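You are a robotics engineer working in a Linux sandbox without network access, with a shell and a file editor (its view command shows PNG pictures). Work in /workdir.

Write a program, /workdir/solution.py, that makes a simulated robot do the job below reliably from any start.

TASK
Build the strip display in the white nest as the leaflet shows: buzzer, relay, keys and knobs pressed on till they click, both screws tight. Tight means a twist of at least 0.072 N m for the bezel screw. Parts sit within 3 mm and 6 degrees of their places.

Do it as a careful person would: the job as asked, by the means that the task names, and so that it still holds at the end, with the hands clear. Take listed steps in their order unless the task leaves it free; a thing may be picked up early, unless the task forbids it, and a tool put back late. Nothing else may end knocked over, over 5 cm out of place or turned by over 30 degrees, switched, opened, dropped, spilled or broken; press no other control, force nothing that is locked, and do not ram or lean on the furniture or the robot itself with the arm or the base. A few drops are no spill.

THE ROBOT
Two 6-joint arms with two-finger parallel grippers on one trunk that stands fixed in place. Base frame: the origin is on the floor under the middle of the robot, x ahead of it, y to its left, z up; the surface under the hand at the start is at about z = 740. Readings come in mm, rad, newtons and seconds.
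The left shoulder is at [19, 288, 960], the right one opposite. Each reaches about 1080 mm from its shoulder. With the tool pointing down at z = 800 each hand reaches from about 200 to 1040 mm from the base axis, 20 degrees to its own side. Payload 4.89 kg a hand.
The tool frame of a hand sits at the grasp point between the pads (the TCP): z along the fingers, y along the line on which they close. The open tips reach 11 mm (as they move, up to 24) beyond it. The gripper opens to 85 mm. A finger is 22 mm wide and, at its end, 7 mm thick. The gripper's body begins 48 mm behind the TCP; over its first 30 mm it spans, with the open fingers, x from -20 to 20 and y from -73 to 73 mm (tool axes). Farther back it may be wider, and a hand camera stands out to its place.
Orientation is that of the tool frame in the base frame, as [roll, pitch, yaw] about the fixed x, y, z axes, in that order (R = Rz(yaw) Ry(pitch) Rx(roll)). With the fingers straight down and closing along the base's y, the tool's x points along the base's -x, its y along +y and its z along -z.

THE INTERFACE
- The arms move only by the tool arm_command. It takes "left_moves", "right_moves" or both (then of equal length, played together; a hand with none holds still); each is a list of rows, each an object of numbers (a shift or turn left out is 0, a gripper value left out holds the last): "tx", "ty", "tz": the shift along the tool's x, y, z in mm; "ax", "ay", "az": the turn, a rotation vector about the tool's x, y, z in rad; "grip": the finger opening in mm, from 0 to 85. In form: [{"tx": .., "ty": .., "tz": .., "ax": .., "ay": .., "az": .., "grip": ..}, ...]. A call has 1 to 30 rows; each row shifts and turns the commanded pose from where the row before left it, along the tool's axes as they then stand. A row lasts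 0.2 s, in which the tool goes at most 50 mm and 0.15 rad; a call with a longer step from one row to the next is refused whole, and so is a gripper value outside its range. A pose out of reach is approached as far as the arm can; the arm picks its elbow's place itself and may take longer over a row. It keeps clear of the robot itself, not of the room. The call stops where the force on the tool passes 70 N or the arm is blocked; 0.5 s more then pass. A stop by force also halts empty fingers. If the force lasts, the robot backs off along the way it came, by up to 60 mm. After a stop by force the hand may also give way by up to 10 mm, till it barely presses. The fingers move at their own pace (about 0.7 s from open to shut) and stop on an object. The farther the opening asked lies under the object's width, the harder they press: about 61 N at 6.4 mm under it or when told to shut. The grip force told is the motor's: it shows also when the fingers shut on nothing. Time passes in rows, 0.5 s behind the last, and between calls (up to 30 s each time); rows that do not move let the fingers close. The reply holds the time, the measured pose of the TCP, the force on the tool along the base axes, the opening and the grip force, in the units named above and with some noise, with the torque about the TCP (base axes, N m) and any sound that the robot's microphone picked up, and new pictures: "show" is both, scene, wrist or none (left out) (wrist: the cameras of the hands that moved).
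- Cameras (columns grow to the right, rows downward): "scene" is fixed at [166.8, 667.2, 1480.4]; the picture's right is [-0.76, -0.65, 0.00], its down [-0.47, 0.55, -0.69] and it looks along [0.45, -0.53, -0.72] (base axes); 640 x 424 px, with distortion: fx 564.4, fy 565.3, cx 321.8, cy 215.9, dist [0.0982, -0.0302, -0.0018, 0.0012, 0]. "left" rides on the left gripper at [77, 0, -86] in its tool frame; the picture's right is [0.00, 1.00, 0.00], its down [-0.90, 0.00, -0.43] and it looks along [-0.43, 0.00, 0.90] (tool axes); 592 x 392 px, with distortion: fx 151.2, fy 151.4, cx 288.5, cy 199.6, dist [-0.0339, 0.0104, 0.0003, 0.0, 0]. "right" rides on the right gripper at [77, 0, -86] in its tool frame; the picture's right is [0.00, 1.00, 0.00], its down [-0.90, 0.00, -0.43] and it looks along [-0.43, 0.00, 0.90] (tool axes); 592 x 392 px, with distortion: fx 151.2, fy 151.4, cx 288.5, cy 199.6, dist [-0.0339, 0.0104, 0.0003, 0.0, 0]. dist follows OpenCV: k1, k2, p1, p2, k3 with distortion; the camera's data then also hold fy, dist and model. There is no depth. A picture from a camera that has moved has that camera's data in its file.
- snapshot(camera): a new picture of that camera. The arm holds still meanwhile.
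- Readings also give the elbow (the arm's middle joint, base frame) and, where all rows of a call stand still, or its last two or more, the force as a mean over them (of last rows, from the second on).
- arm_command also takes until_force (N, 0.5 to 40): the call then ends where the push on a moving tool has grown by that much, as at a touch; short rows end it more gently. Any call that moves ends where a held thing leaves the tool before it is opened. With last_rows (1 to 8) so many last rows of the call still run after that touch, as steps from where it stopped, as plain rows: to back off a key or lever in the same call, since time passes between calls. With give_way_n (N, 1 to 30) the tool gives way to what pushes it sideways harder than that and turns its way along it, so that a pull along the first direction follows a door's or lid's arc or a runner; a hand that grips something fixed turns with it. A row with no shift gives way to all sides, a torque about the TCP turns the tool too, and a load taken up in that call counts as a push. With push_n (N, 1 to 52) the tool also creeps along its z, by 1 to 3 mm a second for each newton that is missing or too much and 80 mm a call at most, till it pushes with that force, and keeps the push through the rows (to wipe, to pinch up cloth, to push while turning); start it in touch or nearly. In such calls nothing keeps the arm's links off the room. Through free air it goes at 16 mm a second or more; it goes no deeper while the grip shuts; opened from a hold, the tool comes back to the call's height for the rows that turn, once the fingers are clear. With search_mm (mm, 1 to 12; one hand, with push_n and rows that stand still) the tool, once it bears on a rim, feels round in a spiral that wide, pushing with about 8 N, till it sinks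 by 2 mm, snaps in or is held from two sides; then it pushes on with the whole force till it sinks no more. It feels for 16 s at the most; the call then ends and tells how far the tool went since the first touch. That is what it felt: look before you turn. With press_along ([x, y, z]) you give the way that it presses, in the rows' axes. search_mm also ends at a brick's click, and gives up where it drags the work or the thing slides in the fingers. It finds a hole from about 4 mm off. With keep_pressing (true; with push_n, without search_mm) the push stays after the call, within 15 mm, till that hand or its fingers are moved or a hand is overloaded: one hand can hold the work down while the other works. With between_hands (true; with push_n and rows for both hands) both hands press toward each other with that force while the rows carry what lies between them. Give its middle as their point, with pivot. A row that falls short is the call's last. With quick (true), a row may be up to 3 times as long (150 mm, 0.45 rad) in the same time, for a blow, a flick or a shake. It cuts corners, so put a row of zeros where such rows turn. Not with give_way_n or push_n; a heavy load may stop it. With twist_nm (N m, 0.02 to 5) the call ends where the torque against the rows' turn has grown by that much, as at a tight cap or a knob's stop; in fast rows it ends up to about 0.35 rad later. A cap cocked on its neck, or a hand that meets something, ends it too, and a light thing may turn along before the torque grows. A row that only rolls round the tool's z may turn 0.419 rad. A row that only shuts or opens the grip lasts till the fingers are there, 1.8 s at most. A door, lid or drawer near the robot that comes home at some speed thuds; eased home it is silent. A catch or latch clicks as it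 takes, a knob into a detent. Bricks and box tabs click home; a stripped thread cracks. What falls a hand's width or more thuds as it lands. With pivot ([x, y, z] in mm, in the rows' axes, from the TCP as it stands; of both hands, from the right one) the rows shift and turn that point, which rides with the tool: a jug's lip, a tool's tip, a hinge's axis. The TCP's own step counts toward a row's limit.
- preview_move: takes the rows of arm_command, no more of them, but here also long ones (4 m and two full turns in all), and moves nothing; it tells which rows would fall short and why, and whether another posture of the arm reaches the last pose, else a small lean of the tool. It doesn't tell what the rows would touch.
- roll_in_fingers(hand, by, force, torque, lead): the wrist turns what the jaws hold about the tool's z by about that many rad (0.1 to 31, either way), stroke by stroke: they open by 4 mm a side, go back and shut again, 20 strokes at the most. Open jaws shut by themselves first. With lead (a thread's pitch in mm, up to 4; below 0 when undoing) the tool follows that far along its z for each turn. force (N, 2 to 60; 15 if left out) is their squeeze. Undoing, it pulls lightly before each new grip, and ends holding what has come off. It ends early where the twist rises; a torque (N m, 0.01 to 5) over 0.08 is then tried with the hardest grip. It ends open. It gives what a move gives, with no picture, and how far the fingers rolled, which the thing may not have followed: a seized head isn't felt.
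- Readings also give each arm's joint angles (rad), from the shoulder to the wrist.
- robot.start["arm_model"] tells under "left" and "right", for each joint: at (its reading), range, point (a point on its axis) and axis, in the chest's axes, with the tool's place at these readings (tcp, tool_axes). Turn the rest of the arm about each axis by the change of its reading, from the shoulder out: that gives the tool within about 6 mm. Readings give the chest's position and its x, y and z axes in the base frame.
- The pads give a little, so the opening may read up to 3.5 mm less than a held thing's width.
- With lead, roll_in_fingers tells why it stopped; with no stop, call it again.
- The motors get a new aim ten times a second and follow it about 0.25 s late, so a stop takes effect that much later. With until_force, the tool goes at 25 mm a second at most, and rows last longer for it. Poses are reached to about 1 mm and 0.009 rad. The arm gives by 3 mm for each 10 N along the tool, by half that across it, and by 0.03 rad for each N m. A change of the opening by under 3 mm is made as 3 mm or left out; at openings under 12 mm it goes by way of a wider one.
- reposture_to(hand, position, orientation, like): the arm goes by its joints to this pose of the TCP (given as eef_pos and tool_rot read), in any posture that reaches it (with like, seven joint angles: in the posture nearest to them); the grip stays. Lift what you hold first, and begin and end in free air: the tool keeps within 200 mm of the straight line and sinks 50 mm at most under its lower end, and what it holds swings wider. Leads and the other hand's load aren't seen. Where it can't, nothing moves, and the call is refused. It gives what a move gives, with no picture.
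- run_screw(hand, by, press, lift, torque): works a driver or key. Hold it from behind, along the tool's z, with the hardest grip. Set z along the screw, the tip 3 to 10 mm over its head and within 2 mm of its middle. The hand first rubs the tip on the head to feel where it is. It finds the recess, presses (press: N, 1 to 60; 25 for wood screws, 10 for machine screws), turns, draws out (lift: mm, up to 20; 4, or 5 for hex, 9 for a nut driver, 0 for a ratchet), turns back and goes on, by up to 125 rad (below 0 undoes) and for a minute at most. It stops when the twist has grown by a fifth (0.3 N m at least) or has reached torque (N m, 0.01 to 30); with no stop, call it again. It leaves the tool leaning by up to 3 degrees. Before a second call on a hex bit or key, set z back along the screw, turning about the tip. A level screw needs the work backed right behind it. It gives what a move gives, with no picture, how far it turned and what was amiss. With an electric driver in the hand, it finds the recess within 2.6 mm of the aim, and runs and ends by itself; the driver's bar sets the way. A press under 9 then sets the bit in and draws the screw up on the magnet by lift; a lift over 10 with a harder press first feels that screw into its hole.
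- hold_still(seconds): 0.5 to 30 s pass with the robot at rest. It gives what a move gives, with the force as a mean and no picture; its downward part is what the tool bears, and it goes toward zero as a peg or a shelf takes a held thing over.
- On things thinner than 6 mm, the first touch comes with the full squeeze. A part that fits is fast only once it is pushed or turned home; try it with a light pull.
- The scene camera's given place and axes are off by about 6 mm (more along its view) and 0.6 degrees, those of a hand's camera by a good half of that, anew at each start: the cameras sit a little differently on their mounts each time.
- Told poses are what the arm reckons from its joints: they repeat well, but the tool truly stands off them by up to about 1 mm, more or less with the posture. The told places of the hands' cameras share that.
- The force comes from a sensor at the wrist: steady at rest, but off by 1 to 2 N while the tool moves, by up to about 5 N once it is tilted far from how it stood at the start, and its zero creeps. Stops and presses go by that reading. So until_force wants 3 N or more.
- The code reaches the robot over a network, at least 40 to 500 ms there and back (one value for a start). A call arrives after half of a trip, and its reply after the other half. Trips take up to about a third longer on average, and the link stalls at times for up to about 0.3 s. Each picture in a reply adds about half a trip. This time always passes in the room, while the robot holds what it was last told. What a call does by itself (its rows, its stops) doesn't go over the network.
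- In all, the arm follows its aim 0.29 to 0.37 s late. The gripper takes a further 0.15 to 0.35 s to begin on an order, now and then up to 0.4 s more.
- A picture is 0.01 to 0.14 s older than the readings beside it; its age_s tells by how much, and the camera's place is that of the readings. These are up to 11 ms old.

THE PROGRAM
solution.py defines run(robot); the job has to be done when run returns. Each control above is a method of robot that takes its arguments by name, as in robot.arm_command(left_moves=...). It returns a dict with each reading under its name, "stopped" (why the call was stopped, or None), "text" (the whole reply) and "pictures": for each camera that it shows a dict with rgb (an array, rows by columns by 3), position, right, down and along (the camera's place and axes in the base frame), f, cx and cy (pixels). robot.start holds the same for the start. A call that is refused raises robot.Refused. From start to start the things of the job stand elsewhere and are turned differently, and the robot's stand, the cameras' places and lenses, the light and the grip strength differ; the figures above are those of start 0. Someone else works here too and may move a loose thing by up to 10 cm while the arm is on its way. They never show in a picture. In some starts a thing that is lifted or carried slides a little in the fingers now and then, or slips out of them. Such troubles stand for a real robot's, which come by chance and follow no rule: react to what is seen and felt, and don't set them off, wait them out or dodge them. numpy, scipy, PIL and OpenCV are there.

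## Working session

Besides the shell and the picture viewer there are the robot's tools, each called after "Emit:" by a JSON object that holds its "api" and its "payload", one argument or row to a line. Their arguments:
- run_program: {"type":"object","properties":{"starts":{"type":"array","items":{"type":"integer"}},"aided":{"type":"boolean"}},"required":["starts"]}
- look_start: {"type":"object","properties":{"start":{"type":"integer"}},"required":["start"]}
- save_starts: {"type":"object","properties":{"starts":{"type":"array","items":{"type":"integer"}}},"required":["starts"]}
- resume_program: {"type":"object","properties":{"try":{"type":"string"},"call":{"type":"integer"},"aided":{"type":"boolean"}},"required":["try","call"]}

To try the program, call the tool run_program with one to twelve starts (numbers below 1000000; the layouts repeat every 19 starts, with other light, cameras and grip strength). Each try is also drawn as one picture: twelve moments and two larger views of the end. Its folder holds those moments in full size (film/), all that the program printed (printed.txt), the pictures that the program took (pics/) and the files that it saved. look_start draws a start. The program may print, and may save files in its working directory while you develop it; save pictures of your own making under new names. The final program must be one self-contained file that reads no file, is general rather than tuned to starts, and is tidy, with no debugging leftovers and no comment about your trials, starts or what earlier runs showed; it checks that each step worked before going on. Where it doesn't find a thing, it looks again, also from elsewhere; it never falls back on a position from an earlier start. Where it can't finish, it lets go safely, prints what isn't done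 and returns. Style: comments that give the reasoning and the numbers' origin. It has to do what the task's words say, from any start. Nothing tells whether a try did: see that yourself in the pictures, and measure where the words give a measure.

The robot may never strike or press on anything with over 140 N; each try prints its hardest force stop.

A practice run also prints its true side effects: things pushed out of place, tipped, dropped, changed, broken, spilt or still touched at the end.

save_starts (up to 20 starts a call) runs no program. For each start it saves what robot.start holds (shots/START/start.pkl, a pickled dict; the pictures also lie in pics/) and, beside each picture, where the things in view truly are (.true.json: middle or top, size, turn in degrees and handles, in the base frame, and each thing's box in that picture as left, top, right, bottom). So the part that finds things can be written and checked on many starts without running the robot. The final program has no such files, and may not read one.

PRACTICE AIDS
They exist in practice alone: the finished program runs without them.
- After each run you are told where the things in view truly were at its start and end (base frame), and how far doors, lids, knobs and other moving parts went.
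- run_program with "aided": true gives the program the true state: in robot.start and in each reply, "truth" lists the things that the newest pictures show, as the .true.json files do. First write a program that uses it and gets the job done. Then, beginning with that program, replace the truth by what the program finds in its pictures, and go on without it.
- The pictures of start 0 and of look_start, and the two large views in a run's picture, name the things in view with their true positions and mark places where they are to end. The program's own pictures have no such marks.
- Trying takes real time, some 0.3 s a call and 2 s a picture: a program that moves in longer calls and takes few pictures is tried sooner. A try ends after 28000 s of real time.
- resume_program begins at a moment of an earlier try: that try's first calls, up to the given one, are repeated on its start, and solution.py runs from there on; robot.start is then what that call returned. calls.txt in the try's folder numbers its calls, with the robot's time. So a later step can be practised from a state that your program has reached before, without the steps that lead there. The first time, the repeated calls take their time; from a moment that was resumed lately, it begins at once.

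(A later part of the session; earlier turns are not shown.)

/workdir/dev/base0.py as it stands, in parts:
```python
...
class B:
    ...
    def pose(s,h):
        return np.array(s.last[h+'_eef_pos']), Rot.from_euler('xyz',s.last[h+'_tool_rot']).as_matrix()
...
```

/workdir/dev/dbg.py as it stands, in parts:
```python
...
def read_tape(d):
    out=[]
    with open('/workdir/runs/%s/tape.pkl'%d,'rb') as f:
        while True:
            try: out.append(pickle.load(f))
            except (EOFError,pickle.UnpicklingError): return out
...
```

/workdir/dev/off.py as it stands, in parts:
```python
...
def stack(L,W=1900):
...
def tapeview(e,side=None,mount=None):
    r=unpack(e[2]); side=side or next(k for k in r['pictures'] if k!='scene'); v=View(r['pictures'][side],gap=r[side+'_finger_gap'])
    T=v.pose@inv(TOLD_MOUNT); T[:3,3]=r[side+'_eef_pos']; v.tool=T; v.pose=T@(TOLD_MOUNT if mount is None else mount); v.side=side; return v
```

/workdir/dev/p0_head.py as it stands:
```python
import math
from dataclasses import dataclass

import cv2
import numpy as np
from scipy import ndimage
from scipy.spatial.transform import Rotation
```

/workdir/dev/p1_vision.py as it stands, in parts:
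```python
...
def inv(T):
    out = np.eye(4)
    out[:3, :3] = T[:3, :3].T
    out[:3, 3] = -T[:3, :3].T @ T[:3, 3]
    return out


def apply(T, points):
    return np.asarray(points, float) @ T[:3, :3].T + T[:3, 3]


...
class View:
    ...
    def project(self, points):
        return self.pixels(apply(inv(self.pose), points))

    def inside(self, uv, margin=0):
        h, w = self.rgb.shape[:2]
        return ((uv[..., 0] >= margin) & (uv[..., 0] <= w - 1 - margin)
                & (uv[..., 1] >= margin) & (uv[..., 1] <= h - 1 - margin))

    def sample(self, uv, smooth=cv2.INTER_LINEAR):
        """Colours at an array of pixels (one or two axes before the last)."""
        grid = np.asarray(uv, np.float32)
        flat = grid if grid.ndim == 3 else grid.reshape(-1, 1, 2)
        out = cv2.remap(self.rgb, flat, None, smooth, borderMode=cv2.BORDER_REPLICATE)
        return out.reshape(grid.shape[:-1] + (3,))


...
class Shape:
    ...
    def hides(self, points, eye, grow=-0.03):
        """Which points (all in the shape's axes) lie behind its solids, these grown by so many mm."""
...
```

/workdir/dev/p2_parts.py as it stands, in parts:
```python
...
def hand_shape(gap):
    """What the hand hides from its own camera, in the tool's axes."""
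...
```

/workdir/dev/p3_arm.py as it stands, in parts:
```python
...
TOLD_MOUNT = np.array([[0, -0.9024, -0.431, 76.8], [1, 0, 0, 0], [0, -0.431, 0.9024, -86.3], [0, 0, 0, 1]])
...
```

Emit:
{"api": "run_program", "payload": {
  "starts": [1,2,3,4,5,6]
}}

```text
start 1: the program ran to its end; ended at 25 s after 12 calls; force stops 0; side effects: none; picture: runs/023_start1/film.png
truly, at the start (base frame, mm): rear housing middle [796.0, 333.0, 755.0], turned -161.0 degrees; circuit board middle [546.0, 419.0, 757.0], turned -83.0 degrees; orange spacer middle [627.0, 247.0, 745.0], turned -172.0 degrees; orange spacer middle [458.0, 225.0, 745.0], turned -101.0 degrees; orange spacer middle [338.0, 369.0, 745.0], turned 95.0 degrees; orange spacer middle [480.0, 111.0, 745.0], turned -110.0 degrees; screen module middle [504.0, -218.0, 744.0], turned 100.0 degrees; front bezel middle [392.0, 279.0, 752.0], turned -90.0 degrees; round buzzer middle [411.0, -6.0, 745.0], turned 0.0 degrees; yellow relay middle [615.0, 34.0, 745.0], turned 133.0 degrees; red key cap middle [332.0, 445.0, 745.0], turned 73.0 degrees; blue key cap middle [416.0, -305.0, 745.0], turned 16.0 degrees; white key cap middle [454.0, 312.0, 745.0], turned -114.0 degrees; bezel screw middle [361.0, 101.0, 743.0], turned 179.0 degrees; bezel screw middle [464.0, -122.0, 743.0], turned -26.0 degrees; silver knob middle [343.0, -32.0, 747.0], turned -14.0 degrees
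truly, at the end (base frame, mm): rear housing middle [796.0, 333.0, 755.0], turned -161.0 degrees; circuit board middle [546.0, 419.0, 757.0], turned -83.0 degrees; orange spacer middle [627.0, 247.0, 745.0], turned -172.0 degrees; orange spacer middle [458.0, 225.0, 745.0], turned -101.0 degrees; orange spacer middle [338.0, 369.0, 745.0], turned 95.0 degrees; orange spacer middle [480.0, 111.0, 745.0], turned -110.0 degrees; screen module middle [504.0, -218.0, 744.0], turned 100.0 degrees; front bezel middle [392.0, 279.0, 752.0], turned -90.0 degrees; round buzzer middle [411.0, -6.0, 745.0], turned 0.0 degrees; yellow relay middle [615.0, 34.0, 745.0], turned 133.0 degrees; red key cap middle [332.0, 445.0, 745.0], turned 73.0 degrees; blue key cap middle [416.0, -305.0, 745.0], turned 16.0 degrees; white key cap middle [454.0, 312.0, 745.0], turned -114.0 degrees; bezel screw middle [361.0, 101.0, 743.0], turned 179.0 degrees; bezel screw middle [464.0, -122.0, 743.0], turned -26.0 degrees; silver knob middle [343.0, -32.0, 747.0], turned -14.0 degrees

start 2: the program ran to its end; ended at 27 s after 12 calls; force stops 0; side effects: none; picture: runs/023_start2/film.png
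truly, at the start (base frame, mm): rear housing middle [724.0, 285.0, 755.0], turned -94.0 degrees; circuit board middle [592.0, 273.0, 757.0], turned 99.0 degrees; orange spacer middle [484.0, 187.0, 745.0], turned -122.0 degrees; orange spacer middle [730.0, -36.0, 745.0], turned 152.0 degrees; orange spacer middle [641.0, -186.0, 745.0], turned 71.0 degrees; orange spacer middle [751.0, 105.0, 745.0], turned -109.0 degrees; screen module middle [490.0, -80.0, 744.0], turned 98.0 degrees; front bezel middle [490.0, 341.0, 752.0], turned -90.0 degrees; round buzzer middle [460.0, 87.0, 745.0], turned 73.0 degrees; yellow relay middle [431.0, -24.0, 745.0], turned -33.0 degrees; red key cap middle [445.0, -296.0, 745.0], turned 0.0 degrees; blue key cap middle [521.0, -170.0, 745.0], turned -62.0 degrees; white key cap middle [572.0, -1.0, 745.0], turned 164.0 degrees; bezel screw middle [528.0, -378.0, 743.0], turned -169.0 degrees; bezel screw middle [755.0, -66.0, 743.0], turned 47.0 degrees; silver knob middle [459.0, -175.0, 747.0], turned 23.0 degrees
truly, at the end (base frame, mm): rear housing middle [724.0, 285.0, 755.0], turned -94.0 degrees; circuit board middle [592.0, 273.0, 757.0], turned 99.0 degrees; orange spacer middle [484.0, 187.0, 745.0], turned -122.0 degrees; orange spacer middle [730.0, -36.0, 745.0], turned 152.0 degrees; orange spacer middle [641.0, -186.0, 745.0], turned 71.0 degrees; orange spacer middle [751.0, 105.0, 745.0], turned -109.0 degrees; screen module middle [490.0, -80.0, 744.0], turned 98.0 degrees; front bezel middle [490.0, 341.0, 752.0], turned -90.0 degrees; round buzzer middle [460.0, 87.0, 745.0], turned 73.0 degrees; yellow relay middle [431.0, -24.0, 745.0], turned -33.0 degrees; red key cap middle [445.0, -296.0,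 745.0], turned 0.0 degrees; blue key cap middle [521.0, -170.0, 745.0], turned -62.0 degrees; white key cap middle [572.0, -1.0, 745.0], turned 164.0 degrees; bezel screw middle [528.0, -378.0, 743.0], turned -169.0 degrees; bezel screw middle [755.0, -66.0, 743.0], turned 47.0 degrees; silver knob middle [459.0, -175.0, 747.0], turned 23.0 degrees

start 3: the program ran to its end; ended at 26 s after 12 calls; force stops 0; side effects: none; picture: runs/023_start3/film.png
truly, at the start (base frame, mm): rear housing middle [751.0, 226.0, 755.0], turned -169.0 degrees; circuit board middle [571.0, 199.0, 757.0], turned -97.0 degrees; orange spacer middle [491.0, 29.0, 745.0], turned 100.0 degrees; orange spacer middle [399.0, -167.0, 745.0], turned -153.0 degrees; orange spacer middle [409.0, -220.0, 745.0], turned -27.0 degrees; orange spacer middle [570.0, -284.0, 745.0], turned 54.0 degrees; screen module middle [481.0, -504.0, 744.0], turned -11.0 degrees; front bezel middle [419.0, 46.0, 752.0], turned 83.0 degrees; round buzzer middle [650.0, 149.0, 745.0], turned -162.0 degrees; yellow relay middle [502.0, -167.0, 745.0], turned -115.0 degrees; red key cap middle [397.0, -396.0, 745.0], turned -8.0 degrees; blue key cap middle [698.0, -47.0, 745.0], turned 83.0 degrees; white key cap middle [467.0, -277.0, 745.0], turned 128.0 degrees; bezel screw middle [516.0, -282.0, 743.0], turned -114.0 degrees; bezel screw middle [492.0, -216.0, 743.0], turned 98.0 degrees; silver knob middle [670.0, 36.0, 747.0], turned -110.0 degrees
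truly, at the end (base frame, mm): rear housing middle [751.0, 226.0, 755.0], turned -169.0 degrees; circuit board middle [571.0, 199.0, 757.0], turned -97.0 degrees; orange spacer middle [491.0, 29.0, 745.0], turned 100.0 degrees; orange spacer middle [399.0, -167.0, 745.0], turned -153.0 degrees; orange spacer middle [409.0, -220.0, 745.0], turned -27.0 degrees; orange spacer middle [570.0, -284.0, 745.0], turned 54.0 degrees; screen module middle [481.0, -504.0, 744.0], turned -11.0 degrees; front bezel middle [419.0, 46.0, 752.0], turned 83.0 degrees; round buzzer middle [650.0, 149.0, 745.0], turned -162.0 degrees; yellow relay middle [502.0, -167.0, 745.0], turned -115.0 degrees; red key cap middle [397.0, -396.0, 745.0], turned -8.0 degrees; blue key cap middle [698.0, -47.0, 745.0], turned 83.0 degrees; white key cap middle [467.0, -277.0, 745.0], turned 128.0 degrees; bezel screw middle [516.0, -282.0, 743.0], turned -114.0 degrees; bezel screw middle [492.0, -216.0, 743.0], turned 98.0 degrees; silver knob middle [670.0, 36.0, 747.0], turned -110.0 degrees

start 4: the program ran to its end; ended at 27 s after 12 calls; force stops 0; side effects: none; picture: runs/023_start4/film.png
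truly, at the start (base frame, mm): rear housing middle [738.0, 308.0, 755.0], turned 97.0 degrees; circuit board middle [597.0, 230.0, 757.0], turned -86.0 degrees; orange spacer middle [748.0, 141.0, 745.0], turned -18.0 degrees; orange spacer middle [536.0, 85.0, 745.0], turned 159.0 degrees; orange spacer middle [743.0, -67.0, 745.0], turned -91.0 degrees; orange spacer middle [701.0, 112.0, 745.0], turned 39.0 degrees; screen module middle [482.0, -142.0, 744.0], turned -165.0 degrees; front bezel middle [509.0, 266.0, 752.0], turned -90.0 degrees; round buzzer middle [450.0, 215.0, 745.0], turned 145.0 degrees; yellow relay middle [531.0, 53.0, 745.0], turned -13.0 degrees; red key cap middle [558.0, -366.0, 745.0], turned -50.0 degrees; blue key cap middle [571.0, -163.0, 745.0], turned -31.0 degrees; white key cap middle [549.0, -35.0, 745.0], turned 132.0 degrees; bezel screw middle [569.0, -261.0, 743.0], turned 99.0 degrees; bezel screw middle [458.0, -251.0, 743.0], turned -55.0 degrees; silver knob middle [439.0, -38.0, 747.0], turned 22.0 degrees
truly, at the end (base frame, mm): rear housing middle [738.0, 308.0, 755.0], turned 97.0 degrees; circuit board middle [597.0, 230.0, 757.0], turned -86.0 degrees; orange spacer middle [748.0, 141.0, 745.0], turned -18.0 degrees; orange spacer middle [536.0, 85.0, 745.0], turned 159.0 degrees; orange spacer middle [743.0, -67.0, 745.0], turned -91.0 degrees; orange spacer middle [701.0, 112.0, 745.0], turned 39.0 degrees; screen module middle [482.0, -142.0, 744.0], turned -165.0 degrees; front bezel middle [509.0, 266.0, 752.0], turned -90.0 degrees; round buzzer middle [450.0, 215.0, 745.0], turned 145.0 degrees; yellow relay middle [531.0, 53.0, 745.0], turned -13.0 degrees; red key cap middle [558.0, -366.0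, 745.0], turned -50.0 degrees; blue key cap middle [571.0, -163.0, 745.0], turned -31.0 degrees; white key cap middle [549.0, -35.0, 745.0], turned 132.0 degrees; bezel screw middle [569.0, -261.0, 743.0], turned 99.0 degrees; bezel screw middle [458.0, -251.0, 743.0], turned -55.0 degrees; silver knob middle [439.0, -38.0, 747.0], turned 22.0 degrees

start 5: the program ran to its end; ended at 31 s after 12 calls; force stops 0; side effects: none; picture: runs/023_start5/film.png
truly, at the start (base frame, mm): rear housing middle [699.0, 401.0, 755.0], turned 102.0 degrees; circuit board middle [583.0, 426.0, 757.0], turned -83.0 degrees; orange spacer middle [523.0, 192.0, 745.0], turned 117.0 degrees; orange spacer middle [434.0, 211.0, 745.0], turned 101.0 degrees; orange spacer middle [431.0, -8.0, 745.0], turned -141.0 degrees; orange spacer middle [508.0, -264.0, 745.0], turned 119.0 degrees; screen module middle [741.0, 40.0, 744.0], turned 106.0 degrees; front bezel middle [503.0, 439.0, 752.0], turned -90.0 degrees; round buzzer middle [454.0, 164.0, 745.0], turned 118.0 degrees; yellow relay middle [518.0, 274.0, 745.0], turned 35.0 degrees; red key cap middle [739.0, 230.0, 745.0], turned -52.0 degrees; blue key cap middle [494.0, 85.0, 745.0], turned 158.0 degrees; white key cap middle [470.0, -2.0, 745.0], turned 17.0 degrees; bezel screw middle [551.0, 150.0, 743.0], turned -69.0 degrees; bezel screw middle [407.0, 127.0, 743.0], turned -146.0 degrees; silver knob middle [538.0, 26.0, 747.0], turned 164.0 degrees
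truly, at the end (base frame, mm): rear housing middle [699.0, 401.0, 755.0], turned 102.0 degrees; circuit board middle [583.0, 426.0, 757.0], turned -83.0 degrees; orange spacer middle [523.0, 192.0, 745.0], turned 117.0 degrees; orange spacer middle [434.0, 211.0, 745.0], turned 101.0 degrees; orange spacer middle [431.0, -8.0, 745.0], turned -141.0 degrees; orange spacer middle [508.0, -264.0, 745.0], turned 119.0 degrees; screen module middle [741.0, 40.0, 744.0], turned 106.0 degrees; front bezel middle [503.0, 439.0, 752.0], turned -90.0 degrees; round buzzer middle [454.0, 164.0, 745.0], turned 118.0 degrees; yellow relay middle [518.0, 274.0, 745.0], turned 35.0 degrees; red key cap middle [739.0, 230.0, 745.0], turned -52.0 degrees; blue key cap middle [494.0, 85.0, 745.0], turned 158.0 degrees; white key cap middle [470.0, -2.0, 745.0], turned 17.0 degrees; bezel screw middle [551.0, 150.0, 743.0], turned -69.0 degrees; bezel screw middle [407.0, 127.0, 743.0], turned -146.0 degrees; silver knob middle [538.0, 26.0, 747.0], turned 164.0 degrees

start 6: the program ran to its end; ended at 27 s after 12 calls; force stops 0; side effects: none; picture: runs/023_start6/film.png
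truly, at the start (base frame, mm): rear housing middle [594.0, 161.0, 755.0], turned -92.0 degrees; circuit board middle [492.0, 186.0, 757.0], turned -106.0 degrees; orange spacer middle [408.0, -5.0, 745.0], turned -1.0 degrees; orange spacer middle [397.0, -154.0, 745.0], turned -140.0 degrees; orange spacer middle [546.0, -269.0, 745.0], turned 98.0 degrees; orange spacer middle [593.0, -85.0, 745.0], turned -80.0 degrees; screen module middle [483.0, -409.0, 744.0], turned 3.0 degrees; front bezel middle [343.0, 198.0, 752.0], turned 101.0 degrees; round buzzer middle [382.0, -227.0, 745.0], turned 59.0 degrees; yellow relay middle [578.0, -188.0, 745.0], turned -19.0 degrees; red key cap middle [629.0, -265.0, 745.0], turned -5.0 degrees; blue key cap middle [631.0, -202.0, 745.0], turned 177.0 degrees; white key cap middle [359.0, -49.0, 745.0], turned -106.0 degrees; bezel screw middle [561.0, -44.0, 743.0], turned 166.0 degrees; bezel screw middle [344.0, -187.0, 743.0], turned 142.0 degrees; silver knob middle [296.0, -45.0, 747.0], turned 64.0 degrees
truly, at the end (base frame, mm): rear housing middle [594.0, 161.0, 755.0], turned -92.0 degrees; circuit board middle [492.0, 186.0, 757.0], turned -106.0 degrees; orange spacer middle [408.0, -5.0, 745.0], turned -1.0 degrees; orange spacer middle [397.0, -154.0, 745.0], turned -140.0 degrees; orange spacer middle [546.0, -269.0, 745.0], turned 98.0 degrees; orange spacer middle [593.0, -85.0, 745.0], turned -80.0 degrees; screen module middle [483.0, -409.0, 744.0], turned 3.0 degrees; front bezel middle [343.0, 198.0, 752.0], turned 101.0 degrees; round buzzer middle [382.0, -227.0, 745.0], turned 59.0 degrees; yellow relay middle [578.0, -188.0, 745.0], turned -19.0 degrees; red key cap middle [629.0,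 -265.0, 745.0], turned -5.0 degrees; blue key cap middle [631.0, -202.0, 745.0], turned 177.0 degrees; white key cap middle [359.0, -49.0, 745.0], turned -106.0 degrees; bezel screw middle [561.0, -44.0, 743.0], turned 166.0 degrees; bezel screw middle [344.0, -187.0, 743.0], turned 142.0 degrees; silver knob middle [296.0, -45.0, 747.0], turned 64.0 degrees
```

```bash
ls /workdir/runs | tail -7
```

```text
022_start0
023_start1
023_start2
023_start3
023_start4
023_start5
023_start6
```

```bash
cd /workdir
for d in runs/023_*; do stat -c '%n %w %y' $d/tape.pkl $d/film.png; done; python3 - <<'E'
exec(open('/workdir/dev/off.py').read())
L=[]
for s in range(1,7):
    T=read_tape('023_start%d'%s); V=[tapeview(e) for e in T[1:] if e[2]['pictures']]
    xs=np.arange(1100,150,-2.5); ys=np.arange(720,-720,-2.5)
    P=np.stack(np.broadcast_arrays(xs[:,None],ys[None],750.),-1); acc=0; W=0
    for v in V:
        uv=v.project(P); e=v.pose[:3,3]; d=np.linalg.norm(P[...,:2]-e[:2],axis=-1)
        hid=hand_shape(85).hides(apply(inv(v.tool),P.reshape(-1,3)),TOLD_MOUNT[:3,3],3).reshape(d.shape)
        w=v.inside(uv)*~hid*np.exp(-d/15)+1e-40; acc=acc+w[...,None]*v.sample(uv); W=W+w
    L.append((acc/W[...,None])[...,::-1].astype(np.uint8))
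cv2.imwrite('tmp/o.png',stack(L,1800))
E
```

```text
runs/023_start1/tape.pkl 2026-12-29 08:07:08.849914583 +0000 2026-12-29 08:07:25.557915194 +0000
runs/023_start1/film.png 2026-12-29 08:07:29.821915349 +0000 1970-01-01 00:00:00.000000000 +0000
runs/023_start2/tape.pkl 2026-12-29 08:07:25.713915199 +0000 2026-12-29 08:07:43.197915838 +0000
runs/023_start2/film.png 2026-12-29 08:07:47.301915988 +0000 1970-01-01 00:00:00.000000000 +0000
runs/023_start3/tape.pkl 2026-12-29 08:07:08.841914583 +0000 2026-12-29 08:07:26.169915216 +0000
runs/023_start3/film.png 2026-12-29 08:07:30.177915362 +0000 1970-01-01 00:00:00.000000000 +0000
runs/023_start4/tape.pkl 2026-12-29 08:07:25.933915207 +0000 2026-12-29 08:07:42.709915821 +0000
runs/023_start4/film.png 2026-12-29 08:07:48.625916037 +0000 1970-01-01 00:00:00.000000000 +0000
runs/023_start5/tape.pkl 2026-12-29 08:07:08.385914566 +0000 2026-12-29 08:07:28.845915314 +0000
runs/023_start5/film.png 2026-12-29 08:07:33.241915474 +0000 1970-01-01 00:00:00.000000000 +0000
runs/023_start6/tape.pkl 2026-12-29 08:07:08.773914580 +0000 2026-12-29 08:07:26.581915231 +0000
runs/023_start6/film.png 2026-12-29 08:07:30.621915379 +0000 1970-01-01 00:00:00.000000000 +0000
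```

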